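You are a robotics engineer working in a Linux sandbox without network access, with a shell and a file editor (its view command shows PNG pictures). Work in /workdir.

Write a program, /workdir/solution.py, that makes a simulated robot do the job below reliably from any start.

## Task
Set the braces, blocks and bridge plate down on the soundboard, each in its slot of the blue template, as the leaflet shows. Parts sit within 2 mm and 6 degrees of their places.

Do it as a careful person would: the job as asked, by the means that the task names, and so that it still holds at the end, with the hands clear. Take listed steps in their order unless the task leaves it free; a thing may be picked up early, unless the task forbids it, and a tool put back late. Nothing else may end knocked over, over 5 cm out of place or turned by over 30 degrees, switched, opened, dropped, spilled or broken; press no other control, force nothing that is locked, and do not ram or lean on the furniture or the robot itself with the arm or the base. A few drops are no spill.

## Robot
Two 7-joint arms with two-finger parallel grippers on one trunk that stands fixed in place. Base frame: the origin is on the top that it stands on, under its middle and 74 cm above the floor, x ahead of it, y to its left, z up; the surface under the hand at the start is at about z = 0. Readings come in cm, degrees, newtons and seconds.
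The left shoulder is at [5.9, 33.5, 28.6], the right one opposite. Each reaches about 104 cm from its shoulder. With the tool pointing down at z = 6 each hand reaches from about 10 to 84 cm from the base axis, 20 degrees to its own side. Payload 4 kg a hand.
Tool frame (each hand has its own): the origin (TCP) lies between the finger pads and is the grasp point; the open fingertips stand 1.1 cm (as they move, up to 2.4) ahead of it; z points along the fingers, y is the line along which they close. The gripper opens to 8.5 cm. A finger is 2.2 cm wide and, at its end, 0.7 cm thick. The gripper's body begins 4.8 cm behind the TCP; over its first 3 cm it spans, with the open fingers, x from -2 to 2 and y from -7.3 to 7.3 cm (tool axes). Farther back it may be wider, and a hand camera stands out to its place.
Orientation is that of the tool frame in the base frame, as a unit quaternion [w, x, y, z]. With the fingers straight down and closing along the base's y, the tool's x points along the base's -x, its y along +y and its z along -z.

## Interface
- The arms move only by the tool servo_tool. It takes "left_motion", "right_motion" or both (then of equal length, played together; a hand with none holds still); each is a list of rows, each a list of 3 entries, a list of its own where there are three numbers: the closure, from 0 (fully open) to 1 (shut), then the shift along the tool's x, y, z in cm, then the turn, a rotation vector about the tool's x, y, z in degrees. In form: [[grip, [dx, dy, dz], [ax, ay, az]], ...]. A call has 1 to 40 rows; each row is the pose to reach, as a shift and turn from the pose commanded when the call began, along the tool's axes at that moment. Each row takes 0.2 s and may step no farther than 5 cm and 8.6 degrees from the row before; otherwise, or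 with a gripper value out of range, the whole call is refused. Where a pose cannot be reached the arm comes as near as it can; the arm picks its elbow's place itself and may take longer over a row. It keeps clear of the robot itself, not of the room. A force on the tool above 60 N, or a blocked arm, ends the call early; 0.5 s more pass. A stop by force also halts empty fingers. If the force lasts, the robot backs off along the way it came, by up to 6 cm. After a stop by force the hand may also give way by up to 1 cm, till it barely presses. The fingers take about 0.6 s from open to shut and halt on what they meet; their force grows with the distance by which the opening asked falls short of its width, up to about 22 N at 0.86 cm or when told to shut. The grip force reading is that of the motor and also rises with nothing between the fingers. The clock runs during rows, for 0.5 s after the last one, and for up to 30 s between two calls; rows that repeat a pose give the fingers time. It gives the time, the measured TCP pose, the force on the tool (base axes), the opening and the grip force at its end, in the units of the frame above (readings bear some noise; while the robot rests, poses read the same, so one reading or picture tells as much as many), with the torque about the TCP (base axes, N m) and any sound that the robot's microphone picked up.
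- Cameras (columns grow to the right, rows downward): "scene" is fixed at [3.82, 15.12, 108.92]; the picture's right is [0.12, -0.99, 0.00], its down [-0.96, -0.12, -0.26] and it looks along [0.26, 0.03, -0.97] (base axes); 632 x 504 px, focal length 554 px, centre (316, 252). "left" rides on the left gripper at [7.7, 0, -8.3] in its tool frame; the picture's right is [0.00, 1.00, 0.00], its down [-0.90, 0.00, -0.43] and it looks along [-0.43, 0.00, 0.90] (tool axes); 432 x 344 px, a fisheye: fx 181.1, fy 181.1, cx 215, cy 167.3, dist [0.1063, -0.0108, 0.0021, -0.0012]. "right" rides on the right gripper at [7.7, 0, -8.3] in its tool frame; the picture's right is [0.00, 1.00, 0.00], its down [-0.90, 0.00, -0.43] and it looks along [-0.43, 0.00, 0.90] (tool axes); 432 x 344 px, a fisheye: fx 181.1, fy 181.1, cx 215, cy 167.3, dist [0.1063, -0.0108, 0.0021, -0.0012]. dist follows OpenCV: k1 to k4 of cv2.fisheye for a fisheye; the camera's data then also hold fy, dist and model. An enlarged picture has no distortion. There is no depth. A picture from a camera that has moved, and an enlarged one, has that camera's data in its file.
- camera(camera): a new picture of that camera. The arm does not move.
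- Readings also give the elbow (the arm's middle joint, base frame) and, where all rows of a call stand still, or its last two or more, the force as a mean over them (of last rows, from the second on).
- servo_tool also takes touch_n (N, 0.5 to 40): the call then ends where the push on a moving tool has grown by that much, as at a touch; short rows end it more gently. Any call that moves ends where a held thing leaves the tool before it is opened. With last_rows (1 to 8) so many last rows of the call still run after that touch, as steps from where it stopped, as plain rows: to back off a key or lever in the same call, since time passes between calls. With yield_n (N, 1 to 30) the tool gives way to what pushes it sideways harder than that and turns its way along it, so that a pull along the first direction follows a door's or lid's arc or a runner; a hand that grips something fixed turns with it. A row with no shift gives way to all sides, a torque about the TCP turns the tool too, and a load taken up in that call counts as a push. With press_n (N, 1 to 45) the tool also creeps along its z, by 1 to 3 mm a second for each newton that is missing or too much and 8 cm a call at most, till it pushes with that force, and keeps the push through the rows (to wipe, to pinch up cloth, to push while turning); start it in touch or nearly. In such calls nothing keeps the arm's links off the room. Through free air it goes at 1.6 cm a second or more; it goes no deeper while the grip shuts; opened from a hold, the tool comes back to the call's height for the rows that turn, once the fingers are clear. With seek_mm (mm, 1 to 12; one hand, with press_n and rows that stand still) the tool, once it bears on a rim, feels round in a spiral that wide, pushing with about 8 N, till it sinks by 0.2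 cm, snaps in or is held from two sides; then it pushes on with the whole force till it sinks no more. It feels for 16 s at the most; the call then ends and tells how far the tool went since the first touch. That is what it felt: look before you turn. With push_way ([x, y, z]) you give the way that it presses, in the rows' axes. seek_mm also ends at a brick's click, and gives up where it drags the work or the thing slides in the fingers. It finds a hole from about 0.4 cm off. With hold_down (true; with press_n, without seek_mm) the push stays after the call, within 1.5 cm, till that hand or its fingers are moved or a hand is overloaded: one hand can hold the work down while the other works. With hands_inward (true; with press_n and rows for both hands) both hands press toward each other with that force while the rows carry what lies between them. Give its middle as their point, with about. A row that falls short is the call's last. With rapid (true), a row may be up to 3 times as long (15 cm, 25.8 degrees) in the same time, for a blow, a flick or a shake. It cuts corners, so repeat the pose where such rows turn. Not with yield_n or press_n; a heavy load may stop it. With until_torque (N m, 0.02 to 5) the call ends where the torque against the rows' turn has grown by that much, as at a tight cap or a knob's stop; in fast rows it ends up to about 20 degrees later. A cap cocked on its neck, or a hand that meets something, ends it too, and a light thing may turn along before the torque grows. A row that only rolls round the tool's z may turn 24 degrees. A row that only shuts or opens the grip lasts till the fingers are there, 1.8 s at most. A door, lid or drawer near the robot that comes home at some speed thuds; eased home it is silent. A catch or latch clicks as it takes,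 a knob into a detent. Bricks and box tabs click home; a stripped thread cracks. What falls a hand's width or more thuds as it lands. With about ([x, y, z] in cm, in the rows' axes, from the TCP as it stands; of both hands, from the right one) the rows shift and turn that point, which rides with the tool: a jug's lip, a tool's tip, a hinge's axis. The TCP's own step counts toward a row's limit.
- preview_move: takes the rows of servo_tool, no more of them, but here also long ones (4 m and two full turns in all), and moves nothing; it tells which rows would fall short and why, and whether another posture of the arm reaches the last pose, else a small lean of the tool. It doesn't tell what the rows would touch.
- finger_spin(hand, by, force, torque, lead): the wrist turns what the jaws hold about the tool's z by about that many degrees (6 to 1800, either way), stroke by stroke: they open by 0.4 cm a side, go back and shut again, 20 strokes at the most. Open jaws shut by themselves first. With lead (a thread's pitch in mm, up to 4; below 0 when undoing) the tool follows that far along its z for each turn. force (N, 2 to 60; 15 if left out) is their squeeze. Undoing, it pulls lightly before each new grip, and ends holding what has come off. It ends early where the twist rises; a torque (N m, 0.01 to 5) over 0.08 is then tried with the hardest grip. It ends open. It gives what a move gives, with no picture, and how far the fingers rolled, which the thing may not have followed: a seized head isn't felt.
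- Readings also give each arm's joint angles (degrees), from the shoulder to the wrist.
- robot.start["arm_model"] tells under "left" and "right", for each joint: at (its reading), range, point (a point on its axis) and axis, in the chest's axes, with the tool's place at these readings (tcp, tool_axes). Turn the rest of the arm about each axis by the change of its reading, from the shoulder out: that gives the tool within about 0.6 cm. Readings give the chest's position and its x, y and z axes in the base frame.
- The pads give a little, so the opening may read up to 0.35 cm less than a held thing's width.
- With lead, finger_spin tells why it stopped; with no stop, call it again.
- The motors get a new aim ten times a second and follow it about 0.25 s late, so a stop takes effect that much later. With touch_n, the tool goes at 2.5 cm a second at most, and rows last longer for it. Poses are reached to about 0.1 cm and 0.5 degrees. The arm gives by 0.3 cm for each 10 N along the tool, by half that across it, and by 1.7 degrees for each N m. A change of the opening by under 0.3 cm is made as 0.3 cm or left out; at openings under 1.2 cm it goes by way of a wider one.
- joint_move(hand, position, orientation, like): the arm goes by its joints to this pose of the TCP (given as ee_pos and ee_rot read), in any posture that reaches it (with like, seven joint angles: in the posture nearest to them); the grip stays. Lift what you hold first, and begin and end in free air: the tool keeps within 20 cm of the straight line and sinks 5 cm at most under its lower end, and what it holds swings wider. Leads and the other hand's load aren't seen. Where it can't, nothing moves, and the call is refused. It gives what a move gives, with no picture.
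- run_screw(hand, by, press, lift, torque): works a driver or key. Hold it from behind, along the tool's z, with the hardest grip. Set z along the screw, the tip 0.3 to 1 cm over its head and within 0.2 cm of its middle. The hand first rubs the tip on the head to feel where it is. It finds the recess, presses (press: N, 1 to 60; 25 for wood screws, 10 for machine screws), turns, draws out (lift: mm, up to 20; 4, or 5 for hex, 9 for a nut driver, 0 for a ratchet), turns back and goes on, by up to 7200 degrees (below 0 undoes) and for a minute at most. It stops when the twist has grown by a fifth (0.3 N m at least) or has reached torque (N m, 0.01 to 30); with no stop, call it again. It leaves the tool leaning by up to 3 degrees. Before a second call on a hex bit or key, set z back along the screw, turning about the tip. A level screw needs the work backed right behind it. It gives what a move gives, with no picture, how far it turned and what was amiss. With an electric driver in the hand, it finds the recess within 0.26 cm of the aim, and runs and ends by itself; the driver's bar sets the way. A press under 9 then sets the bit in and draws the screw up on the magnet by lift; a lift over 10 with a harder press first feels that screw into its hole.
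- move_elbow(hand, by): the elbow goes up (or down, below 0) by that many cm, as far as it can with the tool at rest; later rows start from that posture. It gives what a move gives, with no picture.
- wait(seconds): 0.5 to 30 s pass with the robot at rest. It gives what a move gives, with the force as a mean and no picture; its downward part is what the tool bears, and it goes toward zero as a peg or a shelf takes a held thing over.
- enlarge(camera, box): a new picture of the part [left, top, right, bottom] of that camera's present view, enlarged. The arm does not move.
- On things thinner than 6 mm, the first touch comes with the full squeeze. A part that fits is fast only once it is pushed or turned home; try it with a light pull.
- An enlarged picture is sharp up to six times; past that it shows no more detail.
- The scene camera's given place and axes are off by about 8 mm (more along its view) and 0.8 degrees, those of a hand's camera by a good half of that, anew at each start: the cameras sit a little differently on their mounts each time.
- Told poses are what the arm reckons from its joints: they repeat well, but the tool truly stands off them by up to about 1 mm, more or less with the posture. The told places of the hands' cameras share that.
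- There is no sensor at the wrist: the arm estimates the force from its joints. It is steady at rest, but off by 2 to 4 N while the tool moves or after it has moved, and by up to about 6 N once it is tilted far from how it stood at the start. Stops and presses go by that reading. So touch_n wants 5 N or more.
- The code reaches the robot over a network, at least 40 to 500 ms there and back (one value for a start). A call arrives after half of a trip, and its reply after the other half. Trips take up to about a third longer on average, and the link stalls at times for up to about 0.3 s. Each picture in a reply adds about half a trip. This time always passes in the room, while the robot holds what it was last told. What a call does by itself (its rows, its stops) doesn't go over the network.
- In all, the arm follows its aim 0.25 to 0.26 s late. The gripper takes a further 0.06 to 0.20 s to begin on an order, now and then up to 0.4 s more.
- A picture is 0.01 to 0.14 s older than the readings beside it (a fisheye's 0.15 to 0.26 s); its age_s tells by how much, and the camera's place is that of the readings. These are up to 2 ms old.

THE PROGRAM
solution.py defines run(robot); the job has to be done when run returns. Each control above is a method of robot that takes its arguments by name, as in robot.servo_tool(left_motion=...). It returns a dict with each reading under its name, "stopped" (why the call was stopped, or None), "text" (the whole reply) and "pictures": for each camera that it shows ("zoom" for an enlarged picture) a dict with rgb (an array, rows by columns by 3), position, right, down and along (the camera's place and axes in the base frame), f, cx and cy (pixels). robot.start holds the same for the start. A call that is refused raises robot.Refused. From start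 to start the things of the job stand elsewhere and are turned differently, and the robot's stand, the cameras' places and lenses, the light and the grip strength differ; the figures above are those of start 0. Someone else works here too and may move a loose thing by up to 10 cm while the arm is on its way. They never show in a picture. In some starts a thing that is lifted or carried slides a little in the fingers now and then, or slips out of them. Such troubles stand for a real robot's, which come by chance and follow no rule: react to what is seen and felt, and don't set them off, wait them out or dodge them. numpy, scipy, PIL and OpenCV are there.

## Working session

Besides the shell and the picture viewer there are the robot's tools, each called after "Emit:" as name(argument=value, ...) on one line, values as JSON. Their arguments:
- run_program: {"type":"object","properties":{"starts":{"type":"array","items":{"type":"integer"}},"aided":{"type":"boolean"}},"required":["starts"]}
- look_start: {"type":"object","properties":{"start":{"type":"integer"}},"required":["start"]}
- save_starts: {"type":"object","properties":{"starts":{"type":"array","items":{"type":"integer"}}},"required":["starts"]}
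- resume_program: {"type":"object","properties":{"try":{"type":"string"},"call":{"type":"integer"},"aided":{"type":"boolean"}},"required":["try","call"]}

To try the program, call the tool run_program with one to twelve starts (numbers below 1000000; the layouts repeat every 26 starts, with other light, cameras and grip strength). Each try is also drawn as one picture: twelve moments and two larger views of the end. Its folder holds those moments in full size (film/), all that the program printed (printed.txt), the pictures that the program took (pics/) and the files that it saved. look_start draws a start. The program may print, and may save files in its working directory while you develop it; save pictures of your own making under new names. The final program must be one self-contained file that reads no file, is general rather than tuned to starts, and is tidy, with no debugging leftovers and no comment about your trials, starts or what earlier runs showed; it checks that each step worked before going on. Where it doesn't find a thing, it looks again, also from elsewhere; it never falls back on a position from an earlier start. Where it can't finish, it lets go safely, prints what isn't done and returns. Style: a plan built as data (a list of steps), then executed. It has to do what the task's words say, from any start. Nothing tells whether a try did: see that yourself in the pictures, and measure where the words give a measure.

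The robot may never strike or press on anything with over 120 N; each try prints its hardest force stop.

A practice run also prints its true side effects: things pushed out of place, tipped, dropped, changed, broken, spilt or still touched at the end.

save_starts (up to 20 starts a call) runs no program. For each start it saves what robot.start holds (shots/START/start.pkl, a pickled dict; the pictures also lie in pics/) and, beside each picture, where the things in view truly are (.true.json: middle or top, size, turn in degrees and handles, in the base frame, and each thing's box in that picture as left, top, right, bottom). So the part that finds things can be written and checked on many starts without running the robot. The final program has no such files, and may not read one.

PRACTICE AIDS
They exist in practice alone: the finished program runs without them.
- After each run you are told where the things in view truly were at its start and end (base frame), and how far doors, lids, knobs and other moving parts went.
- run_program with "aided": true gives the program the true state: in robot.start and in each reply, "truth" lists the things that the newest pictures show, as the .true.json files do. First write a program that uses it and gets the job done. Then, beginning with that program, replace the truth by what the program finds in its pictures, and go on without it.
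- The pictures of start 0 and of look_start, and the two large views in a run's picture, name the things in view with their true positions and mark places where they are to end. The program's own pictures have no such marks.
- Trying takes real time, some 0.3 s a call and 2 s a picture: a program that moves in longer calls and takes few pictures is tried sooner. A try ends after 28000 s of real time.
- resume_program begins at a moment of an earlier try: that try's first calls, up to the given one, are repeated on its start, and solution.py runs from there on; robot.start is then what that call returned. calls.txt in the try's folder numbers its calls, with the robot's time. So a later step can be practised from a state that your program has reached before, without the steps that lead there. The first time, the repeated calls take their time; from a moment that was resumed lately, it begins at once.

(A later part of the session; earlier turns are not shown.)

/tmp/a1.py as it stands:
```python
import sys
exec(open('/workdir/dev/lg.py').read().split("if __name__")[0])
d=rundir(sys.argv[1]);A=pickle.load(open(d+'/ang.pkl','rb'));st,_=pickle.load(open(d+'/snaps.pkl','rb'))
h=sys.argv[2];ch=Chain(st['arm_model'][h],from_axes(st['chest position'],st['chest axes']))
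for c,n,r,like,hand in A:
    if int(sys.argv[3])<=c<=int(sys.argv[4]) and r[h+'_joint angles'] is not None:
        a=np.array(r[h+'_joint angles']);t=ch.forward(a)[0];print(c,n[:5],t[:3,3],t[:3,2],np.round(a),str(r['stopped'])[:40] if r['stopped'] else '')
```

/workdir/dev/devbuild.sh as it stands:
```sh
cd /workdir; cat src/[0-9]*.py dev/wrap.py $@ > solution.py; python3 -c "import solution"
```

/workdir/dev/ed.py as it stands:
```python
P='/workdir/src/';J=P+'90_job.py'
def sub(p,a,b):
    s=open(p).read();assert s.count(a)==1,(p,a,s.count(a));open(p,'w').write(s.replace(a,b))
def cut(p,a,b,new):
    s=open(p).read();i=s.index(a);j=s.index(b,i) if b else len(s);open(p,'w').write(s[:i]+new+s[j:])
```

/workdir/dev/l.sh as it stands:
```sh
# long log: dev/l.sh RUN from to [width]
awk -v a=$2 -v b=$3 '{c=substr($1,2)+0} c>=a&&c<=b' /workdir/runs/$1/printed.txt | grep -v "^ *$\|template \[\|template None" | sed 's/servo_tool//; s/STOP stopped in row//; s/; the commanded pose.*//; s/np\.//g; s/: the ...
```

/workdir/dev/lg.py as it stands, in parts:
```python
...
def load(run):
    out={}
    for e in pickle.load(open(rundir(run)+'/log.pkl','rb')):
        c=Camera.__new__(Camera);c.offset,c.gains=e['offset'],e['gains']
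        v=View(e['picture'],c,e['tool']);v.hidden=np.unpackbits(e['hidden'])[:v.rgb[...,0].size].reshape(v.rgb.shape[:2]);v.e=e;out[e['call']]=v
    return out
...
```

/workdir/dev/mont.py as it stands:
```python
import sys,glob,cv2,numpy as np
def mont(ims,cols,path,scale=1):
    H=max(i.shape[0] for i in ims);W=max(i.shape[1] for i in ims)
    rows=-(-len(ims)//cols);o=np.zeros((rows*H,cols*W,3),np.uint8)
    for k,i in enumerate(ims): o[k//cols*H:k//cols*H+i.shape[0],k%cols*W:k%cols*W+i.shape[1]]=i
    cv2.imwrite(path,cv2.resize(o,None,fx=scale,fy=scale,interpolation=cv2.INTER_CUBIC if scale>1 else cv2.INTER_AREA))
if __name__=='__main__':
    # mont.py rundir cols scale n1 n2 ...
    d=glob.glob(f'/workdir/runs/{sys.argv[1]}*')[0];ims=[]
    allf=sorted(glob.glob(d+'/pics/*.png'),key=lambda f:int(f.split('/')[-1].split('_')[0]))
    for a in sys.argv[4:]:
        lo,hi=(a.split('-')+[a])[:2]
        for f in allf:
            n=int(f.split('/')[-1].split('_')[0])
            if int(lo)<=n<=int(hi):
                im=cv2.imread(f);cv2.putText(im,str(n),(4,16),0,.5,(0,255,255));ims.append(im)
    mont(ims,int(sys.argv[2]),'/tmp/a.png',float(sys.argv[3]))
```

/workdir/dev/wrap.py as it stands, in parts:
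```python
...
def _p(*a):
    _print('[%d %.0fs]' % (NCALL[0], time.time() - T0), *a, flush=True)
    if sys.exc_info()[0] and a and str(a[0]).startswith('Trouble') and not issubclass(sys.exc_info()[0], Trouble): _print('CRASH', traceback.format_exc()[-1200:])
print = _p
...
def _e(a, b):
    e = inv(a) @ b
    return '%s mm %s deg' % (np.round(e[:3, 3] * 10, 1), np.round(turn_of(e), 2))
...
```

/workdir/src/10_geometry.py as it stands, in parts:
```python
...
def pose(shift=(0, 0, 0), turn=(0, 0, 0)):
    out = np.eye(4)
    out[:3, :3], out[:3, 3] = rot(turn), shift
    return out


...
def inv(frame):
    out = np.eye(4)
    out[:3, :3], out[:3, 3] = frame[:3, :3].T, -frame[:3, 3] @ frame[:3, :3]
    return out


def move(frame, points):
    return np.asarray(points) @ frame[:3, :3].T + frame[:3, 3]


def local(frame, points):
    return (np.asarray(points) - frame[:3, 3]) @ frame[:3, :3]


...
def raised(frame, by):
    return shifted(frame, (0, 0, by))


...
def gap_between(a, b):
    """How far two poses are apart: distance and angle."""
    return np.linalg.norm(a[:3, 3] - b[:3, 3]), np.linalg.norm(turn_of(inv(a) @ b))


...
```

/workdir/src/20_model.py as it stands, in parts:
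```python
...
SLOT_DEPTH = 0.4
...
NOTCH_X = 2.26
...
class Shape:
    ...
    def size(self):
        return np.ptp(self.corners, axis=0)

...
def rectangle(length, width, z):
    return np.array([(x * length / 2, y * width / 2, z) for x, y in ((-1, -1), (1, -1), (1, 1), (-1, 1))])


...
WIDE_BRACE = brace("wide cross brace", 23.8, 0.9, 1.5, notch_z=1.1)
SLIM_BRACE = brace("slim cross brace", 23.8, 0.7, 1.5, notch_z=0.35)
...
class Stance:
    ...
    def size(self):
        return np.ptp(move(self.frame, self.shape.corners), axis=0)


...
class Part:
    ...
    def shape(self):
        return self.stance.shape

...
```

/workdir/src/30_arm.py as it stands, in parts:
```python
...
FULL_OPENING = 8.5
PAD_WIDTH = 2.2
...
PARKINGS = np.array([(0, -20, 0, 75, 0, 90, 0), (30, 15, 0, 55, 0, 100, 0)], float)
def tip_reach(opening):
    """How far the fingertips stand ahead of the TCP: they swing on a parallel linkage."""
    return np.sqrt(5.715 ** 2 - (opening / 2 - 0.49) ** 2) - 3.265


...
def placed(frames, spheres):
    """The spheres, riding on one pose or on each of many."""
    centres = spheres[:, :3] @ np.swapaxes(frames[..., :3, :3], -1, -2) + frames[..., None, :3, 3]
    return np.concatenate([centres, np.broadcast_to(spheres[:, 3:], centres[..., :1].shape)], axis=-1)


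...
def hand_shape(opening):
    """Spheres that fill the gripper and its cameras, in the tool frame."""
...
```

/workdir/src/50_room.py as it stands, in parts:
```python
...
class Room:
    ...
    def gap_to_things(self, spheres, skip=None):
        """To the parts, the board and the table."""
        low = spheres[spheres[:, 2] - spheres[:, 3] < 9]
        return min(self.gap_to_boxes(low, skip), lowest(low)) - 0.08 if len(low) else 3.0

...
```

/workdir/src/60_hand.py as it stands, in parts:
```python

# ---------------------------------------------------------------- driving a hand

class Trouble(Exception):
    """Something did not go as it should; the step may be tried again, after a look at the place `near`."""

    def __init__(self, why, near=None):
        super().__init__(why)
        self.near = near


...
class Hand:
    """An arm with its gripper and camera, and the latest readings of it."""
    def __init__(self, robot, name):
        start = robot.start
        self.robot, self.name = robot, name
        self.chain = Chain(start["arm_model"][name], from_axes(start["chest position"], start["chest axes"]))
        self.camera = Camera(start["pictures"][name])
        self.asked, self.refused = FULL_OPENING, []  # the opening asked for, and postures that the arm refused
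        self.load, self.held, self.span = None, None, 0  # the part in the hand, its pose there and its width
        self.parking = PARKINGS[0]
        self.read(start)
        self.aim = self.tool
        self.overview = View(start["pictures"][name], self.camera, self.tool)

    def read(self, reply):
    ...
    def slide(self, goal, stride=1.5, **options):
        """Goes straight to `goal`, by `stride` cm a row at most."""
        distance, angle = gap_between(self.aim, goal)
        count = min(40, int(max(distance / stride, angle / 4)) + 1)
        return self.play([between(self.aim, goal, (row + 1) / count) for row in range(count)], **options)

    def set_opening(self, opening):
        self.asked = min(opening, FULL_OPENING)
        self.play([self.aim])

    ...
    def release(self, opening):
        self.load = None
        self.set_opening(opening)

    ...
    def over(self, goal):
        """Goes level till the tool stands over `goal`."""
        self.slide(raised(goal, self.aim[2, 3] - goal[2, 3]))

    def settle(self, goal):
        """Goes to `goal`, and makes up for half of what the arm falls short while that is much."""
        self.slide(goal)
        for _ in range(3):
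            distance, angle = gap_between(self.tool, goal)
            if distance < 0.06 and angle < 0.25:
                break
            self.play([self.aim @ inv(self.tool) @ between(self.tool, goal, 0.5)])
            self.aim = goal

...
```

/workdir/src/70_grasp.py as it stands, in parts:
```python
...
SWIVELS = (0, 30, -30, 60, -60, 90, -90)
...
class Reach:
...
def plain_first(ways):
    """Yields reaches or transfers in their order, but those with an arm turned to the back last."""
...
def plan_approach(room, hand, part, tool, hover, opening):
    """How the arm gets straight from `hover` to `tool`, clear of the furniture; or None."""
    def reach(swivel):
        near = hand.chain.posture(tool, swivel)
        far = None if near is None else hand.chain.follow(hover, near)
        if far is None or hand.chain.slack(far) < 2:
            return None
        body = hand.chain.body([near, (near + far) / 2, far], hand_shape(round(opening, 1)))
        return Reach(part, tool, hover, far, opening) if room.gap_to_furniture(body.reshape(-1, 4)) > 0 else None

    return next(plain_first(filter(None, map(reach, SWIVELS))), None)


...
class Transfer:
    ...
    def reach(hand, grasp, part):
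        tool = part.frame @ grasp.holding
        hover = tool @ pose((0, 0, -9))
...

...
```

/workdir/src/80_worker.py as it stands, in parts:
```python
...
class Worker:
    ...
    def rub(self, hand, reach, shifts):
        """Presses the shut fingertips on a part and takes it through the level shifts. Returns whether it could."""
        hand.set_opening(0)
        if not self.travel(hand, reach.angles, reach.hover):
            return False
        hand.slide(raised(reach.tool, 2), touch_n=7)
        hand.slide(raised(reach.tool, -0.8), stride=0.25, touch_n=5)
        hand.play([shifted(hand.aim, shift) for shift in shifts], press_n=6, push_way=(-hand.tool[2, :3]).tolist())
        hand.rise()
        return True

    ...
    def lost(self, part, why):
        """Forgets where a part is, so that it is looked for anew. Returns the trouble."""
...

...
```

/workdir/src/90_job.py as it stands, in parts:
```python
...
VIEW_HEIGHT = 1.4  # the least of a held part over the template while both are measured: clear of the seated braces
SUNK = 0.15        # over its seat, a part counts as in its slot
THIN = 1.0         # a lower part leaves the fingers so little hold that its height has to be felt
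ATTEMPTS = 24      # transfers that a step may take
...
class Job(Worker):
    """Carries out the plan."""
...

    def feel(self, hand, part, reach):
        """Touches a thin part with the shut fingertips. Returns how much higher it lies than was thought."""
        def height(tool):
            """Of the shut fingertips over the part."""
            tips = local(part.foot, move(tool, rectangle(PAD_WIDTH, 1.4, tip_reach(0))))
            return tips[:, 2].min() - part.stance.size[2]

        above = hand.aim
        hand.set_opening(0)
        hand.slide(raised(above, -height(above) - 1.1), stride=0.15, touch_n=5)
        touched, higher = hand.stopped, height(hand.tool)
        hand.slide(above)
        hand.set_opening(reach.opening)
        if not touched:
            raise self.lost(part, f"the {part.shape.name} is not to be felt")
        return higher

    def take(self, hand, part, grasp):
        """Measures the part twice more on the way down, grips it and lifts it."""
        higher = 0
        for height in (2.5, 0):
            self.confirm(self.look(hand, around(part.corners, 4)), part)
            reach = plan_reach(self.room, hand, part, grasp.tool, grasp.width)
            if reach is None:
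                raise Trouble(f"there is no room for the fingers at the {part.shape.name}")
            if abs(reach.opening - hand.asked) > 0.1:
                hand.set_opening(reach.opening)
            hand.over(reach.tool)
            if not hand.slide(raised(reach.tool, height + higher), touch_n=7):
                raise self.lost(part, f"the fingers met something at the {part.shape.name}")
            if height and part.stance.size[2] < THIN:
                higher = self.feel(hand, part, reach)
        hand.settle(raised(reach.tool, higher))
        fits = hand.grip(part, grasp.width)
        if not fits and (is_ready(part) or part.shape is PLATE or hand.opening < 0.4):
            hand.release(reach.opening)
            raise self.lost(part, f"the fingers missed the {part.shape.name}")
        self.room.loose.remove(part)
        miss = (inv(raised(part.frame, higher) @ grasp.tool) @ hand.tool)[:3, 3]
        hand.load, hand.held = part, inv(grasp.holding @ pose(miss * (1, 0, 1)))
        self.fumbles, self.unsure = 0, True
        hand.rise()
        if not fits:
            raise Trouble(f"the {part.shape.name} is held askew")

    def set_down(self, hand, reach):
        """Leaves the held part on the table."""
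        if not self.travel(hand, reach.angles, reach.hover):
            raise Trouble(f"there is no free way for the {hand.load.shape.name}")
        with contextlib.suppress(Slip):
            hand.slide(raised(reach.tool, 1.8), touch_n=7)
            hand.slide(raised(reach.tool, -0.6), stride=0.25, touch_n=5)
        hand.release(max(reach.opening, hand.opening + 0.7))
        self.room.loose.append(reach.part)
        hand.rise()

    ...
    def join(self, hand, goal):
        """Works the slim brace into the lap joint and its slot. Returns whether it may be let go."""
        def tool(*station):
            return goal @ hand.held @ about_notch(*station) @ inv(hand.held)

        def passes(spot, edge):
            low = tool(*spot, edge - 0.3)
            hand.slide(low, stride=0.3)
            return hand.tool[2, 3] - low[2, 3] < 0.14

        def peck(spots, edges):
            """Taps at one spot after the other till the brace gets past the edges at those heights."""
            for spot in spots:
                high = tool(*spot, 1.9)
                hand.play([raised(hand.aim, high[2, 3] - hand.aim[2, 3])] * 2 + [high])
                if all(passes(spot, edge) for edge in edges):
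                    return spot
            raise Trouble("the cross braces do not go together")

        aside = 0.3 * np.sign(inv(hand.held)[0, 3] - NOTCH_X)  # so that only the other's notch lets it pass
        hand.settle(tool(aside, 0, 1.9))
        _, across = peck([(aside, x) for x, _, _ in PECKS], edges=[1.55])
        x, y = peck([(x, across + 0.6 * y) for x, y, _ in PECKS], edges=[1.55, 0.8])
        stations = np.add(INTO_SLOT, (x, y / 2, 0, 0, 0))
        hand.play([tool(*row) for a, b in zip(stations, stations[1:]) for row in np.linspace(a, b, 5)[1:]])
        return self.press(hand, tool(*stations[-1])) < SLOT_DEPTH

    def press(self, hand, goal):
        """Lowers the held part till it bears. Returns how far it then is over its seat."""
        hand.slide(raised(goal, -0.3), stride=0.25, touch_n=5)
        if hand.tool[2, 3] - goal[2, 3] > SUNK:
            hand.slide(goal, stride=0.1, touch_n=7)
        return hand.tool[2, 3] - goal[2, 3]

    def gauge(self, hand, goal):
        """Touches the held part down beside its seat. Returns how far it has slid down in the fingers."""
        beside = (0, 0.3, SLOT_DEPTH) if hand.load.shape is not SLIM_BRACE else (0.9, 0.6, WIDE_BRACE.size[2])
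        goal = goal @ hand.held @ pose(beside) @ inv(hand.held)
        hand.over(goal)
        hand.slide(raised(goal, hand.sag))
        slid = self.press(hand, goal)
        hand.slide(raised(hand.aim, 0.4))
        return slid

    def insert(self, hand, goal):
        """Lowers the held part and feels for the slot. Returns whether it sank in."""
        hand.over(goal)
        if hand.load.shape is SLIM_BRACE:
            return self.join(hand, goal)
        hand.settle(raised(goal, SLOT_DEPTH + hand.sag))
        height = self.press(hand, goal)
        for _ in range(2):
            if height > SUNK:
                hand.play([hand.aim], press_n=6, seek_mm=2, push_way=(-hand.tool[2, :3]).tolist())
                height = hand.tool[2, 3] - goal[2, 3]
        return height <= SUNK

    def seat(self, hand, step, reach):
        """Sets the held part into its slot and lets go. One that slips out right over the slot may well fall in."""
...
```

View /tmp/a.png

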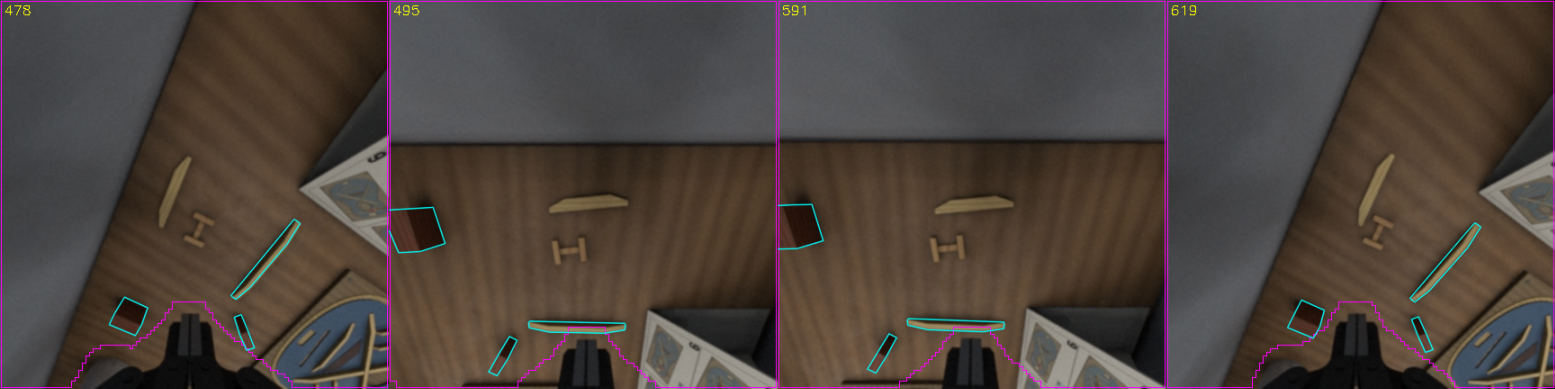

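```bash
cd /workdir; sh dev/l.sh 047_start124 385 520 150 | grep -v "touch_n': 5\|again\|STEP\|near\|examined" | head -40; echo; sh dev/l.sh 047_start124 725 760 150 | grep -v "STEP\|near\|examined\|overview\|seated?" | head -20; echo;  sh dev/l.sh 047_start123 780 830 150 | grep -v "STEP\|near\|examined\|again" | head -24
```

```text
[385 265s]    took w=0.68
[389 269s]    held [-0.5 -0.4  0. ] mm [ 0.   -0.    0.13] deg
[393 271s]    gauge 1.1
[405 279s]    insert True [-0.2 -0.4  0.6] mm [ 0.26 -0.02 -0.11] deg dz -0.6 [-0.1  2.   4.3]
[412 283s]    seated? [False_, False_]
[418 285s]    seated? [False_, False_]
[425 291s] Trouble: the slim cross brace does not sit in its slot.
[428 293s]    overview +++++++-
[431 295s]    overview +-+++---
[435 297s]    seated? [True_]
[438 299s]    seated? [True_]
[441 300s]    seated? [True_]
[446 302s]    seated? [False_, False_]
[451 305s]    seated? [False_, False_]
[451 305s] Trouble: the wide cross brace has come out of its slot.
[460 314s] take slim cross brace [37.3  -9.61  1.45] -134.9 left cost 1.2 lean [-12.   0.] x 0.1 open 2.1
[473 321s]    took w=0.68
[473 321s] set down slim cross brace [ 17. -12.   0.] 90.0
[483 331s] facing slim cross brace [ 17.13 -12.13   0.  ] 90.2 
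[486 336s] take wide cross brace [34.1  -9.61  1.45] -44.9 left cost 0.8 lean [-0.  0.] x 1.5 open 2.3
[500 347s]    took w=0.88
[500 347s] set down wide cross brace [35. 12.  0.] 0.0
[508 352s] facing wide cross brace [34.98 11.97  0.  ] 0.0 
[511 354s] take wide cross brace [34.98 11.97  0.  ] 0.0 left cost 0.0 lean [0. 0.] x -0.0 open 2.3

[725 481s] take tail block [50.79 31.93  0.  ] 148.8 left cost 0.0 lean [0. 0.] x -0.0 open 2.8
[727 483s]    again [0.4 1.1 0. ] mm [ 0.    0.   -0.09] deg
[731 486s]    again [-0.1 -0.1  0. ] mm [0.   0.   0.59] deg
[738 490s]    took w=1.39
[742 493s]    held [0.3 0.3 0. ] mm [-0.   -0.   -0.11] deg
[745 495s]      {'touch_n': 5}  13 (left hand)
[746 495s]    gauge 0.1
[749 497s]      {'touch_n': 5}  14 (left hand)
[750 497s]      {'touch_n': 7}  5 (left hand)
[751 504s]      {'press_n': 6, 'seek_mm': 2} STOP None
[752 511s]      {'press_n': 6, 'seek_mm': 2} STOP None
[752 511s]    insert False [ 0.2  0.4 -4.2] mm [0.57 0.34 2.01] deg dz 4.2 [-1.5  6.4  7.1]
[752 511s] Trouble: the tail block does not go into its slot.
[753 513s] set down tail block [35. 12.  0.] 0.0
[757 520s]      {'touch_n': 5}  6 (left hand)

[781 500s]    took w=2.60
[786 503s]    held [ 0.1 -0.1  0. ] mm [-0.    0.   -0.03] deg
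[789 505s]      {'touch_n': 5}  13 (left hand)
[790 506s]      {'touch_n': 7}  6 (left hand)
[791 506s]    gauge 5.5
[796 509s]    held [ 0.4 -0.   0. ] mm [-0.   -0.   -0.07] deg
[801 512s]      {'touch_n': 5}  15 (left hand)
[801 512s]    insert True [ 0.8  0.5 -1. ] mm [ 0.11 -0.1  -0.14] deg dz 1.2 [ 0.  -0.5  2. ]
[809 516s]    seated? [False_]
[812 517s]    seated? [True_]
[815 519s]    discovered neck block [ 35.58 -25.28   1.85] -0.0 0.84
[815 520s] Trouble: the neck block does not sit in its slot.
[818 522s]    overview +++++-+++++++
[821 524s]    overview +?+++++++++++
[824 526s]    seated? [True_]
[826 529s] take neck block [ 35.58 -25.28   1.85] -0.0 right cost 3.0 lean [0. 0.] x -0.0 open 6.0
```

```bash
cd /workdir; cat /tmp/v1.py; cat > /tmp/tt.py <<'EOF'
import sys
exec(open('/workdir/dev/lg.py').read().split("if __name__")[0])
V=load(sys.argv[1])
for c in map(int,sys.argv[3:]):
    print(c,V[c].e['hand'],[(t['name'][:5],t['centre'],t.get('turn',t.get('yaw')),t.get('tilt'),t.get('foot_top_z')) for t in V[c].e['truth'] if sys.argv[2] in t['name']])
EOF
python3 /tmp/tt.py 047_start124 cross 389 409 412 415 446; python3 /tmp/tt.py 047_start124 tail 731 742;  python3 /tmp/tt.py 047_start123 neck 786 796 809 812; python3 /tmp/v1.py 047_start124 409:8 412:8 446:7 451:7; cp /tmp/a.png /tmp/b.png; python3 dev/lg.py 047_start124 2 1 742
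```

```text
exec(open('/workdir/dev/lg.py').read().split("if __name__")[0])
V=load(sys.argv[1]);ims=[]
for a in sys.argv[2:]:
    call,k=map(int,a.split(':'));v=V[call];step=PLAN[k];T=v.e['template']
    parts=[move(f,SH[n].corners) for n,f,*_ in v.e['loose']]
    seated={i:move(T@PLAN[i].seat,PLAN[i].shape.corners) for i in v.e['seated']}
    t=fit_template(v,T,parts+list(seated.values()))
    im=img(v)
    if t is not None:
        print(call,(inv(T)@t)[:3,3],turn_of(inv(T)@t),shows_seated(v,t,step,parts+[c for i,c in seated.items() if i!=k]), v.e['hand'], v.eye[:3,3], v.e['offset'][:3,3])
        draw(im,v,move(t@step.seat,step.shape.corners))
        dots(im,v.project(move(t,TEMPLATE_EDGES[0][::3])))
    ims.append(im)
mont(ims,3,'/tmp/a.png',1.0)
389 left [('wide ', [34.0, -9.6, 2.2], -45.0, 0, [1.5, 3.0]), ('slim ', [37.4, -7.7, 4.7], -135.0, 0, [3.9, 5.5])]
731 left [('tail ', [50.7, 31.9, 2.5], 59.0, 0, [0.0, 5.0])]
742 left [('tail ', [32.7, 2.6, 8.6], 90.0, 0, [6.1, 11.1])]
786 left [('neck ', [37.3, -22.0, 8.1], -90.0, 4, [5.5, 10.8])]
796 left [('neck ', [37.3, -22.0, 8.7], -90.0, 4, [6.1, 11.4])]
809 right [('neck ', [35.8, -25.3, 4.2], -90.0, 5, [1.4, 6.9])]
812 right [('neck ', [35.8, -25.3, 4.2], -90.0, 5, [1.4, 6.9])]Traceback (most recent call last):
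  File "/tmp/tt.py", line 5, in <module>
    print(c,V[c].e['hand'],[(t['name'][:5],t['centre'],t.get('turn',t.get('yaw')),t.get('tilt'),t.get('foot_top_z')) for t in V[c].e['truth'] if sys.argv[2] in t['name']])
            ~^^^
KeyError: 409
Traceback (most recent call last):
  File "/tmp/v1.py", line 4, in <module>
    call,k=map(int,a.split(':'));v=V[call];step=PLAN[k];T=v.e['template']
                                   ~^^^^^^
KeyError: 409
```

View /tmp/b.png

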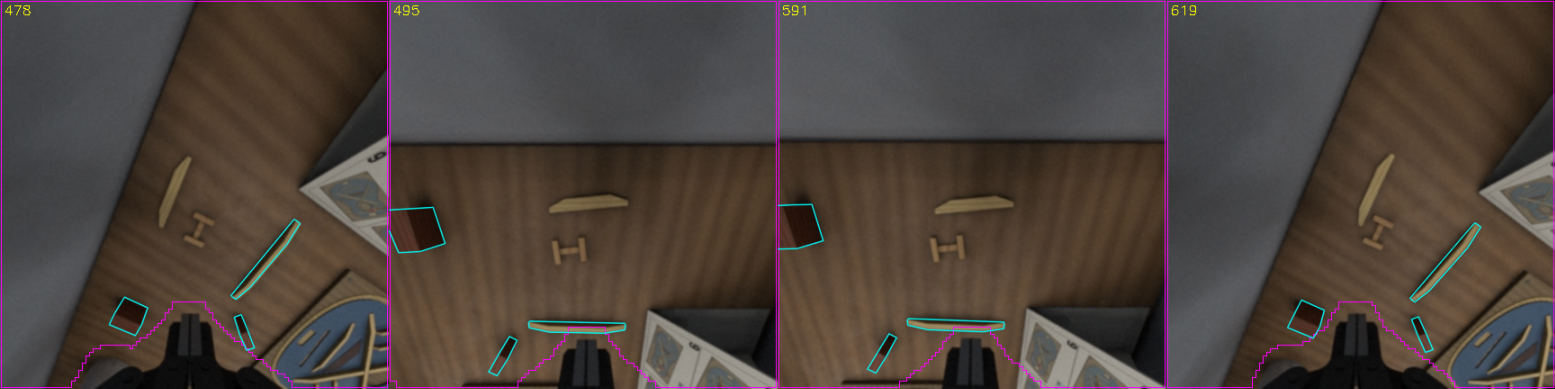

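```bash
cd /workdir; python3 /tmp/tt.py 047_start124 cross 412 418 446 451;  python3 /tmp/v1.py 047_start124 412:8 418:8 446:7 451:7 742:12 >/dev/null; sed -n '406,412p' runs/047_start124/calls.txt | tr '\n' ' '
```

```text
412 left [('wide ', [33.9, -9.7, 2.3], -45.0, 28, [1.4, 3.2]), ('slim ', [37.3, -9.7, 2.7], -135.0, 2, [1.5, 4.0])]
418 left [('wide ', [33.9, -9.7, 2.3], -45.0, 28, [1.4, 3.2]), ('slim ', [37.3, -9.7, 2.7], -135.0, 2, [1.5, 4.0])]
446 left [('wide ', [33.9, -9.7, 2.3], -45.0, 28, [1.4, 3.2]), ('slim ', [37.3, -9.7, 2.7], -135.0, 2, [1.5, 4.0])]
451 left [('wide ', [33.9, -9.7, 2.3], -45.0, 28, [1.4, 3.2]), ('slim ', [37.3, -9.7, 2.7], -135.0, 2, [1.5, 4.0])]
406 765.3 s servo_tool 407 767.0 s servo_tool 408 769.8 s joint_move 409 771.2 s wait 410 771.5 s enlarge 411 772.9 s wait 412 773.3 s enlarge 
```

View /tmp/a.png

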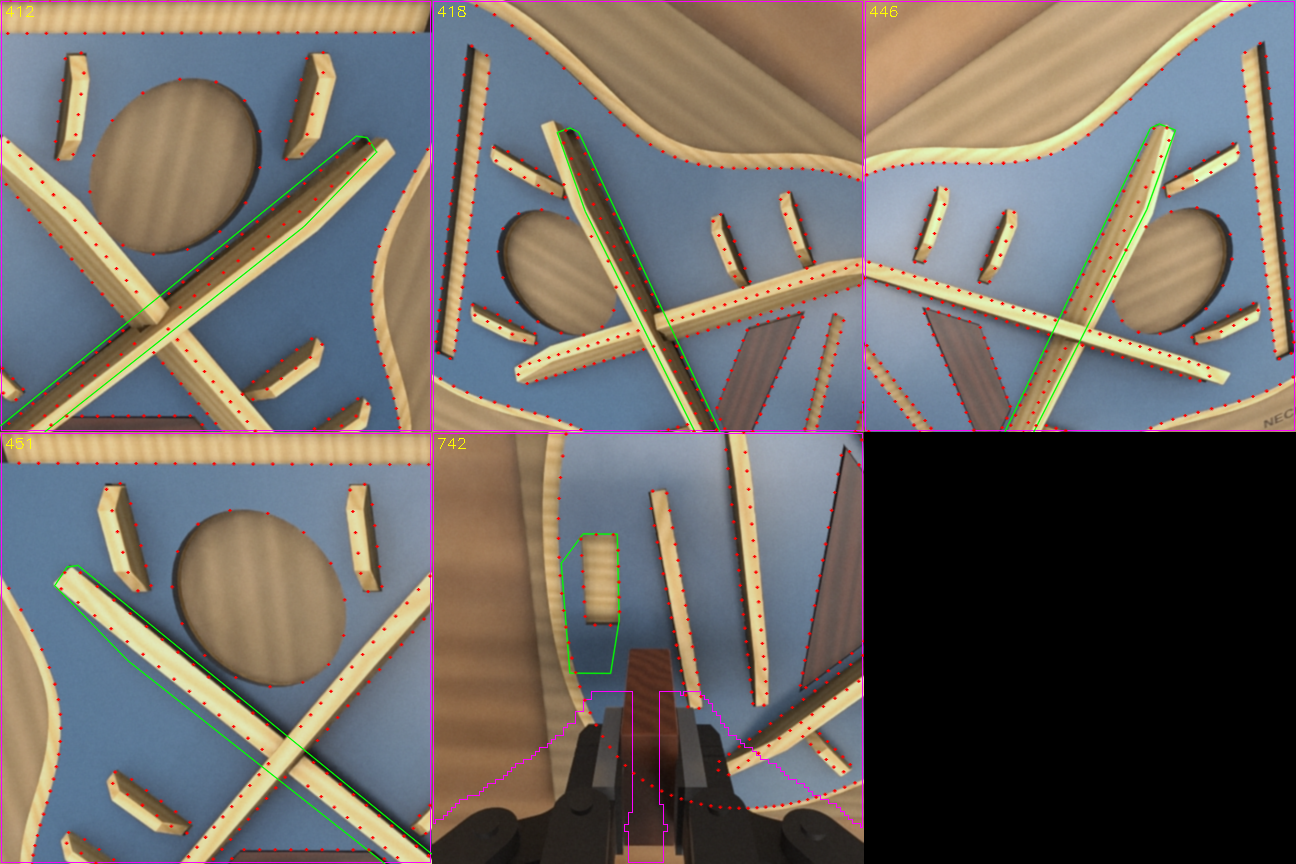

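```bash
cd /workdir; cp /tmp/src_bak11/90_job.py /tmp/j_old.py; cat > /tmp/e4.py <<'EOF'
exec(open('/workdir/dev/ed.py').read())
import glob
F=lambda n:glob.glob(f'/workdir/src/{n}_*')[0]
H=F(60);G=F(70)
sub(H,'''        self.parking = PARKINGS[0]
''','''        self.parking, self.shunned = PARKINGS[0], []     # and places of the wrist that the arm would not go to
''')
sub(H,'''    def settle(self, goal):''','''    def descend(self, goal):
        """Goes down to `goal`. Returns whether nothing was in the way."""
        free = self.slide(goal, touch_n=7)
        if free and gap_between(self.tool, goal)[0] > 1:
            self.shunned.append(move(goal, WRIST_SPOT))
            raise Trouble(f"the {self.name} arm does not get down there")
        return free

    def touch(self, goal, sure, stride):
        """Goes down toward `goal` till the tool bears. A touch over the height `sure` is tried again, harder."""
        self.slide(goal, stride, touch_n=5)
        if self.stopped and self.tool[2, 3] > sure:
            self.slide(raised(goal, sure - SUNK - goal[2, 3]), stride=0.1, touch_n=7)

    def settle(self, goal):''')
EOF
grep -n "WRIST\|LENS" src/30_arm.py | head; sh dev/l.sh 047_start124 360 386 150 | grep -v "again\|near"; sed -n '393,405p' runs/047_start124/calls.txt | tr '\n' ' '; python3 /tmp/a1.py 047_start124 left 389 406 | cut -c1-50
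```

```text
7:LENS = np.array((7.7, 0, -8.3))
8:LENS_AXIS = np.array((-0.43, 0, 0.9))
[360 251s]      {'press_n': 6, 'seek_mm': 2} STOP None
[360 251s]    insert True [-0.8 -0.1  0.6] mm [ 0.34  0.23 -0.66] deg dz -0.6 [2.  5.6 4.6]
[367 254s]    seated? [True_, True_]
[367 254s] STEP 8 slim cross brace 6
[369 256s] take slim cross brace [36.66 22.29  0.  ] 3.7 left cost 0.0 lean [-0.  0.] x 0.0 open 2.1
[385 265s]    took w=0.68
393 741.2 s servo_tool 394 742.2 s servo_tool 395 743.3 s servo_tool 396 744.3 s servo_tool 397 745.3 s servo_tool 398 746.4 s servo_tool 399 747.9 s servo_tool 400 749.3 s servo_tool 401 750.7 s servo_tool 402 752.1 s servo_tool 403 753.5 s servo_tool 404 762.4 s servo_tool 405 763.7 s servo_tool 390 servo [ 37.07 -10.71   7.2 ] [ 0.  0. -1.] [53
391 servo [ 37.04 -10.69   6.93] [ 0.  0. -1.] [53
392 servo [ 37.04 -10.75   6.1 ] [-0.  0. -1.] [53
393 servo [ 37.09 -10.64   6.48] [ 0.  0. -1.] [53
394 servo [37.14 -9.65  6.49] [-0.  0. -1.] [52. 4
395 servo [37.44 -9.36  6.54] [ 0.  0. -1.] [52. 4
396 servo [37.44 -9.36  6.54] [ 0.  0. -1.] [52. 4
397 servo [37.46 -9.48  6.44] [ 0.  0. -1.] [52. 4
398 servo [37.39 -9.39  6.55] [-0.  0. -1.] [52. 4
399 servo [37.45 -9.47  6.59] [ 0. -0. -1.] [52. 4
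400 servo [37.45 -9.44  5.86] [-0.  0. -1.] [52. 4
401 servo [37.29 -9.58  6.54] [ 0.  0. -1.] [52. 4
402 servo [37.28 -9.61  5.9 ] [-0.  0. -1.] [52. 4
403 servo [37.3  -9.62  5.18] [-0.  0. -1.] [52. 4
404 servo [37.36 -9.57  4.76] [ 0. -0. -1.] [52. 4
405 servo [37.33 -9.65  4.53] [ 0. -0. -1.] [52. 4
406 servo [37.3  -9.6   4.48] [ 0. -0. -1.] [52. 4
```

```bash
cd /workdir; cat > /tmp/x9.py <<'EOF'
RESUME = ('/workdir/runs/047_start124', 367)
def _tr(hand, tag=''):
    r = hand.robot.r.camera(camera='scene'); T = [t for t in r['truth'] if 'cross' in t['name']]
    if len(T) < 2: T = [t for t in hand.robot.r.camera(camera=hand.name)['truth'] if 'cross' in t['name']]
    _p(tag, _e(GOAL[0] @ hand.held, hand.tool @ hand.held), np.array(hand.robot.last['left_force']), [(t['name'][:2], t['centre'], t['tilt'], t['foot_top_z']) for t in T])
GOAL = []
_join0 = Job.join
def _join(self, hand, goal):
    GOAL[:] = [goal]
    play0 = Hand.play
    def play(self, poses, **o):
        if len(poses) > 30:
            for k in range(0, len(poses), 4): r = play0(self, poses[k:k + 4], **o); _tr(self, 'st%d' % (k // 4 + 1))
            return r
        r = play0(self, poses, **o); _tr(self); return r
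    Hand.play = play
    try: r = _join0(self, hand, goal)
    finally: Hand.play = play0
    hand.release(2.0); _tr(hand, 'released')
    raise SystemExit
Job.join = _join
EOF
sh dev/devbuild.sh /tmp/x9.py
```

```text
(no output)
```

Emit:
resume_program(try="047_start124", call=367, aided=true)

```text
start 124: the program ran to its end; ended at 794 s after 81 calls; force stops 0; side effects: none; picture: runs/048_start124/film.png
truly, at the start (base frame, cm): wide cross brace middle [32.8, 26.8, 0.8], turned 1.0 degrees; slim cross brace middle [36.7, 22.4, 0.8], turned 4.0 degrees; transverse bar middle [45.5, 18.4, 0.9], turned -4.0 degrees; long tone bar middle [45.1, 15.5, 0.7], turned 0.0 degrees; short tone bar middle [22.8, 40.5, 0.7], turned 173.0 degrees; short brace middle [26.1, 32.0, 0.7], turned 8.0 degrees; short brace middle [42.6, 10.0, 0.7], turned -165.0 degrees; short brace middle [20.2, 17.4, 0.7], turned -46.0 degrees; short brace middle [49.6, 10.4, 0.7], turned 157.0 degrees; short brace middle [29.1, 14.2, 0.7], turned -161.0 degrees; short brace middle [34.8, 14.7, 0.7], turned 161.0 degrees; neck block middle [13.4, 5.7, 2.5], turned -139.0 degrees; tail block middle [50.7, 31.9, 2.5], turned 59.0 degrees; bridge plate middle [36.2, 34.9, 1.1], turned -91.0 degrees; plate rest middle [36.2, 34.9, 0.4], turned -91.0 degrees; leaflet middle [64.9, 3.5, 13.3], turned -90.0 degrees
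truly, at the end (base frame, cm): wide cross brace middle [34.1, -9.6, 2.2], turned -45.0 degrees; slim cross brace middle [37.3, -9.6, 2.2], turned -135.0 degrees; transverse bar middle [45.5, 18.4, 0.9], turned -4.0 degrees; long tone bar middle [45.1, 15.5, 0.7], turned 0.0 degrees; short tone bar middle [22.8, 40.5, 0.7], turned 173.0 degrees; short brace middle [27.0, -6.5, 2.1], turned -135.0 degrees; short brace middle [39.9, -19.2, 2.1], turned 90.0 degrees; short brace middle [29.8, -9.2, 2.1], turned -135.0 degrees; short brace middle [41.7, -9.2, 2.1], turned 135.0 degrees; short brace middle [31.5, -19.3, 2.1], turned 90.0 degrees; short brace middle [44.4, -6.5, 2.1], turned 135.0 degrees; neck block middle [13.4, 5.7, 2.5], turned -139.0 degrees; tail block middle [50.7, 31.9, 2.5], turned 59.0 degrees; bridge plate middle [35.7, -5.8, 1.7], turned -90.0 degrees; cream coil middle [29.5, -38.2, 0.7], turned -90.0 degrees; leaflet middle [64.9, 3.5, 13.3], turned -90.0 degrees
```

```bash
cd /workdir; sh dev/l.sh 048_start124 385 470 230 | sed -E "s/\[[0-9]+ [0-9]+s\] //; s/ +/ /g; s/'//g" | head -32
```

```text
 took w=0.68
 held [-0.3 -0.2 0. ] mm [ 0. -0. -0.01] deg
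 gauge 0.1
 [-2.9 -0. 19.7] mm [ 0. -0. 0.23] deg [-0.7 1. -1.8] [(wi, [34.0, -9.6, 2.2], 0, [1.5, 3.0]), (sl, [37.5, -9.4, 4.1], 5, [2.3, 5.8])]
 [-3. -0. 19.5] mm [ 0.04 0.11 -0.28] deg [-0.5 0.7 -1.9] [(wi, [34.0, -9.6, 2.2], 0, [1.5, 3.0]), (sl, [37.5, -9.4, 4.0], 5, [2.3, 5.8])]
 [-3. -0. 19.4] mm [ 0.04 0.11 -0.28] deg [-0.6 0.7 -2.1] [(wi, [34.0, -9.6, 2.2], 0, [1.5, 3.0]), (sl, [37.5, -9.4, 4.0], 5, [2.3, 5.8])]
 [-3.1 -0.4 18. ] mm [0.04 0.11 0.23] deg [-0.9 0.8 -2.1] [(wi, [34.0, -9.6, 2.2], 0, [1.5, 3.0]), (sl, [37.5, -9.4, 3.9], 5, [2.2, 5.7])]
 [-3.2 -0.4 18.1] mm [0.04 0.11 0.23] deg [-1. 0.8 -2. ] [(wi, [34.0, -9.6, 2.2], 0, [1.5, 3.0]), (sl, [37.5, -9.4, 3.9], 5, [2.2, 5.7])]
 [-2.9 0.6 13.5] mm [0.04 0.11 0.23] deg [-1.7 1.7 2.3] [(wi, [34.0, -9.6, 2.2], 0, [1.5, 3.0]), (sl, [37.5, -9.5, 3.5], 4, [1.8, 5.1])]
 [ 0.1 -0.2 18.3] mm [0.04 0.11 0.23] deg [-0.3 1. -1.9] [(wi, [34.0, -9.6, 2.2], 0, [1.5, 3.0]), (sl, [37.3, -9.7, 4.0], 4, [2.3, 5.6])]
 [-0.1 0. 12.1] mm [0.04 0.11 0.23] deg [-0.4 0.7 -1.2] [(wi, [34.0, -9.6, 2.2], 0, [1.5, 3.0]), (sl, [37.3, -9.7, 3.3], 4, [1.7, 5.0])]
 [-0.1 0.6 6.9] mm [0.04 0.11 0.23] deg [-1.1 1. 1.7] [(wi, [34.0, -9.6, 2.2], 0, [1.5, 3.0]), (sl, [37.3, -9.7, 2.8], 3, [1.4, 4.2])]
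 [ 0.1 -0. 18.2] mm [0.04 0.11 0.23] deg [-1.3 0.9 -2.4] [(wi, [34.0, -9.6, 2.2], 0, [1.5, 3.0]), (sl, [37.3, -9.6, 4.0], 3, [2.5, 5.4])]
 [-0. 0.5 11.8] mm [0.04 0.11 0.23] deg [-0.6 1.2 -1.2] [(wi, [34.0, -9.6, 2.2], 0, [1.5, 3.0]), (sl, [37.3, -9.6, 3.3], 3, [1.9, 4.7])]
 [0.1 0.5 6.6] mm [0.04 0.11 0.23] deg [-0.4 2.3 3. ] [(wi, [34.0, -9.6, 2.2], 0, [1.4, 3.0]), (sl, [37.3, -9.7, 2.8], 3, [1.4, 4.2])]
 [-0. 0.3 18.4] mm [0.04 0.11 0.23] deg [-0.1 2.2 -1.5] [(wi, [34.0, -9.6, 2.2], 0, [1.5, 3.0]), (sl, [37.3, -9.6, 4.0], 3, [2.6, 5.4])]
 [ 0.5 0. 11.9] mm [0.04 0.11 0.23] deg [-0.1 1.5 -0.8] [(wi, [34.1, -9.6, 2.2], 0, [1.5, 3.0]), (sl, [37.2, -9.7, 3.4], 3, [1.9, 4.8])]
 [-0.1 -0.2 4.5] mm [0.04 0.11 0.23] deg [ 0. 1. -0.2] [(wi, [34.1, -9.6, 2.2], 0, [1.5, 3.0]), (sl, [37.3, -9.6, 2.6], 2, [1.5, 3.8])]
st1 [ 0.4 -0.3 4.7] mm [-0.19 -0.17 0.13] deg [ 1.9 1.9 -1.3] [(wi, [34.1, -9.6, 2.2], 1, [1.5, 3.0]), (sl, [37.2, -9.7, 2.6], 2, [1.5, 3.8])]
st2 [ 0.9 -0.4 5.3] mm [-0.18 -1.04 1.1 ] deg [ 1.5 1.4 -0.8] [(wi, [34.1, -9.7, 2.2], 4, [1.4, 3.0]), (sl, [37.2, -9.7, 2.7], 2, [1.5, 3.9])]
st3 [1. 0.3 4.4] mm [ 0.05 -1.38 -1.26] deg [-0.2 4. -1.2] [(wi, [34.1, -9.7, 2.2], 4, [1.5, 3.0]), (sl, [37.3, -9.7, 2.6], 2, [1.5, 3.7])]
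st4 [ 1.4 -0.2 4.7] mm [ 0.02 -1.75 1.25] deg [ 1.1 0.1 -1.4] [(wi, [34.0, -9.6, 2.2], 1, [1.5, 3.0]), (sl, [37.2, -9.6, 2.6], 2, [1.5, 3.7])]
st5 [ 1.5 -0.1 4. ] mm [ 0.06 -2.26 -0.64] deg [-1.2 0.7 -1.5] [(wi, [34.0, -9.6, 2.2], 0, [1.5, 3.0]), (sl, [37.2, -9.7, 2.6], 2, [1.5, 3.6])]
st6 [-0.2 -0.2 4.1] mm [ 0.12 -2.41 -0.13] deg [-2.7 -1.6 -1.4] [(wi, [34.1, -9.6, 2.2], 0, [1.5, 3.0]), (sl, [37.3, -9.5, 2.6], 2, [1.5, 3.7])]
st7 [-0.2 0.1 2.6] mm [-0.13 -1.81 0.23] deg [-3.2 -0.9 -0.9] [(wi, [34.1, -9.6, 2.2], 0, [1.5, 3.0]), (sl, [37.4, -9.6, 2.4], 1, [1.5, 3.4])]
st8 [-0.7 -0.6 1.4] mm [ 0.13 -1.17 -0.49] deg [-2.6 -1.7 -1.5] [(wi, [34.1, -9.6, 2.2], 0, [1.5, 3.0]), (sl, [37.3, -9.5, 2.3], 1, [1.5, 3.1])]
st9 [-0.8 0. 0.3] mm [-0.11 -0.57 0.49] deg [-3.7 -1.6 -1.1] [(wi, [34.1, -9.6, 2.2], 0, [1.5, 3.0]), (sl, [37.3, -9.6, 2.2], 0, [1.5, 3.0])]
st10 [-0.8 -0.2 0. ] mm [-0.11 0.04 -0.02] deg [-1. 1.5 2.1] [(wi, [34.1, -9.6, 2.2], 0, [1.5, 3.0]), (sl, [37.3, -9.6, 2.2], 0, [1.5, 3.0])]
 [-0.5 -0.4 -1.5] mm [ 0.11 -0.04 -0.02] deg [-0.9 1.2 2.9] [(wi, [34.1, -9.6, 2.2], 0, [1.5, 3.0]), (sl, [37.3, -9.6, 2.2], 0, [1.5, 3.0])]
released [-0.5 -0.7 -1.9] mm [-0.04 -0.11 -0.02] deg [-1.3 0.7 -1.4] [(wi, [34.1, -9.6, 2.2], 0, [1.5, 3.0]), (sl, [37.3, -9.6, 2.2], 0, [1.5, 3.0])]
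CRASH Traceback (most recent call last):
end
```

```bash
cd /workdir; cat > /tmp/e4.py <<'EOF'
exec(open('/workdir/dev/ed.py').read())
import glob
F=lambda n:glob.glob(f'/workdir/src/{n}_*')[0]
H=F(60);G=F(70)
sub(H,'''class Trouble(Exception):''','''SUNK = 0.15  # over where it should bear, a thing counts as down


class Trouble(Exception):''')
sub(H,'''driving a hand

SUNK''','''driving a hand

SUNK''')
sub(H,'''        self.asked, self.refused = FULL_OPENING, []  # the opening asked for, and postures that the arm refused
''','''        self.asked = FULL_OPENING            # the opening asked for
        self.refused, self.shunned = [], []  # postures, and poses of the tool, that the arm would not go to
''')
sub(H,'''    def settle(self, goal):''','''    def descend(self, goal):
        """Goes down to `goal`. Returns whether nothing was in the way."""
        free = self.slide(goal, touch_n=7)
        if free and gap_between(self.tool, goal)[0] > 1:
            self.shunned.append(goal)
            raise Trouble(f"the {self.name} arm does not get down there")
        return free

    def press(self, goal, beyond=0.3, stride=0.25):
        """Goes down till the tool bears; again and harder if that seems early. Returns its height over `goal`."""
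        self.slide(raised(goal, -beyond), stride, touch_n=5)
        if self.tool[2, 3] - goal[2, 3] > SUNK:
            self.slide(raised(goal, -beyond), 0.1, touch_n=7)
        return self.tool[2, 3] - goal[2, 3]

    def settle(self, goal):''')
sub(G,'''    return next(plain_first(filter(None, map(reach, SWIVELS))), None)
''','''    if any(distance < 3 and angle < 8 for distance, angle in (gap_between(tool, goal) for goal in hand.shunned)):
        return None
    return next(plain_first(filter(None, map(reach, SWIVELS))), None)
''')
sub(J,'''SUNK = 0.15        # over its seat, a part counts as in its slot
''','')
cut(J,'''    def feel(self''','''    def take(self''','''    def feel(self, hand, part, reach):
        """Touches a thin part with the shut fingertips. Returns how much higher it lies than was thought."""
        above = hand.aim
        tips = local(part.foot, move(above, rectangle(PAD_WIDTH, 1.4, tip_reach(0))))
        hand.set_opening(0)
        higher = hand.press(raised(above, part.stance.size[2] - tips[:, 2].min()), beyond=1.1, stride=0.15)
        touched = hand.stopped
        hand.slide(above)
        hand.set_opening(reach.opening)
        fingers = placed(raised(reach.tool, higher), hand_shape(round(reach.opening, 1)))
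        if not touched or self.room.gap_to_things(fingers, skip=part) < -0.25:
            raise self.lost(part, f"the {part.shape.name} is not to be felt where the fingers can take it")
        return higher

''')
sub(J,'''            if not hand.slide(raised(reach.tool, height + higher), touch_n=7):''','''            if not hand.descend(raised(reach.tool, height + higher)):''')
sub(J,'''            hand.slide(raised(reach.tool, 1.8), touch_n=7)
            hand.slide(raised(reach.tool, -0.6), stride=0.25, touch_n=5)
''','''            hand.descend(raised(reach.tool, 1.8))
            hand.press(reach.tool, beyond=0.6)
''')
cut(J,'''    def press(self, hand''','''    def insert(self''','''    def gauge(self, hand, goal):
        """Touches the held part down beside its seat. Returns how far it has slid down in the fingers."""
        beside = (0, 0.3, SLOT_DEPTH)
        if hand.load.shape is SLIM_BRACE:  # on the wide brace, right under the fingers so that it does not tip
            beside = (NOTCH_X - inv(hand.held)[0, 3], 0.9, WIDE_BRACE.size[2])
        goal = goal @ hand.held @ pose(beside) @ inv(hand.held)
        hand.over(goal)
        hand.slide(raised(goal, hand.sag))
        slid = hand.press(goal)
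        hand.slide(raised(hand.aim, 0.4))
        return slid

''')
sub(J,'''self.press(hand, tool(*stations[-1]))''','''hand.press(tool(*stations[-1]))''')
sub(J,'''self.press(hand, goal)''','''hand.press(goal)''')
sub(J,'''            low = tool(*spot, edge - 0.3)
            hand.slide(low, stride=0.3)
            return hand.tool[2, 3] - low[2, 3] < 0.14''','''            low = tool(*spot, edge - 0.35)
            hand.slide(low, stride=0.3)
            return hand.tool[2, 3] - low[2, 3] < 0.12''')
W=F(80)
sub(W,'''        hand.slide(raised(reach.tool, 2), touch_n=7)
        hand.slide(raised(reach.tool, -0.8), stride=0.25, touch_n=5)
''','''        hand.descend(raised(reach.tool, 2))
        hand.press(reach.tool, beyond=0.8)
''')
EOF
python3 /tmp/e4.py; cat >> dev/wrap.py <<'EOF'
_slide0 = Hand.slide
def _slide(self, goal, stride=1.5, **o):
    r = _slide0(self, goal, stride, **o)
    if stride == 0.3 and not o: _p('   peck %.1f' % (10 * (self.tool[2, 3] - goal[2, 3])))
    return r
Hand.slide = _slide
EOF
sh dev/devbuild.sh /tmp/x9.py; sed -n '/def feel/,/def take/p' src/90_job.py | head -20; head -12 src/60_hand.py
```

```text
    def feel(self, hand, part, reach):
        """Touches a thin part with the shut fingertips. Returns how much higher it lies than was thought."""
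        above = hand.aim
        tips = local(part.foot, move(above, rectangle(PAD_WIDTH, 1.4, tip_reach(0))))
        hand.set_opening(0)
        higher = hand.press(raised(above, part.stance.size[2] - tips[:, 2].min()), beyond=1.1, stride=0.15)
        touched = hand.stopped
        hand.slide(above)
        hand.set_opening(reach.opening)
        fingers = placed(raised(reach.tool, higher), hand_shape(round(reach.opening, 1)))
        if not touched or self.room.gap_to_things(fingers, skip=part) < -0.25:
            raise self.lost(part, f"the {part.shape.name} is not to be felt where the fingers can take it")
        return higher

    def take(self, hand, part, grasp):


# ---------------------------------------------------------------- driving a hand

SUNK = 0.15  # over where it should bear, a thing counts as down


class Trouble(Exception):
    """Something did not go as it should; the step may be tried again, after a look at the place `near`."""

    def __init__(self, why, near=None):
        super().__init__(why)
```

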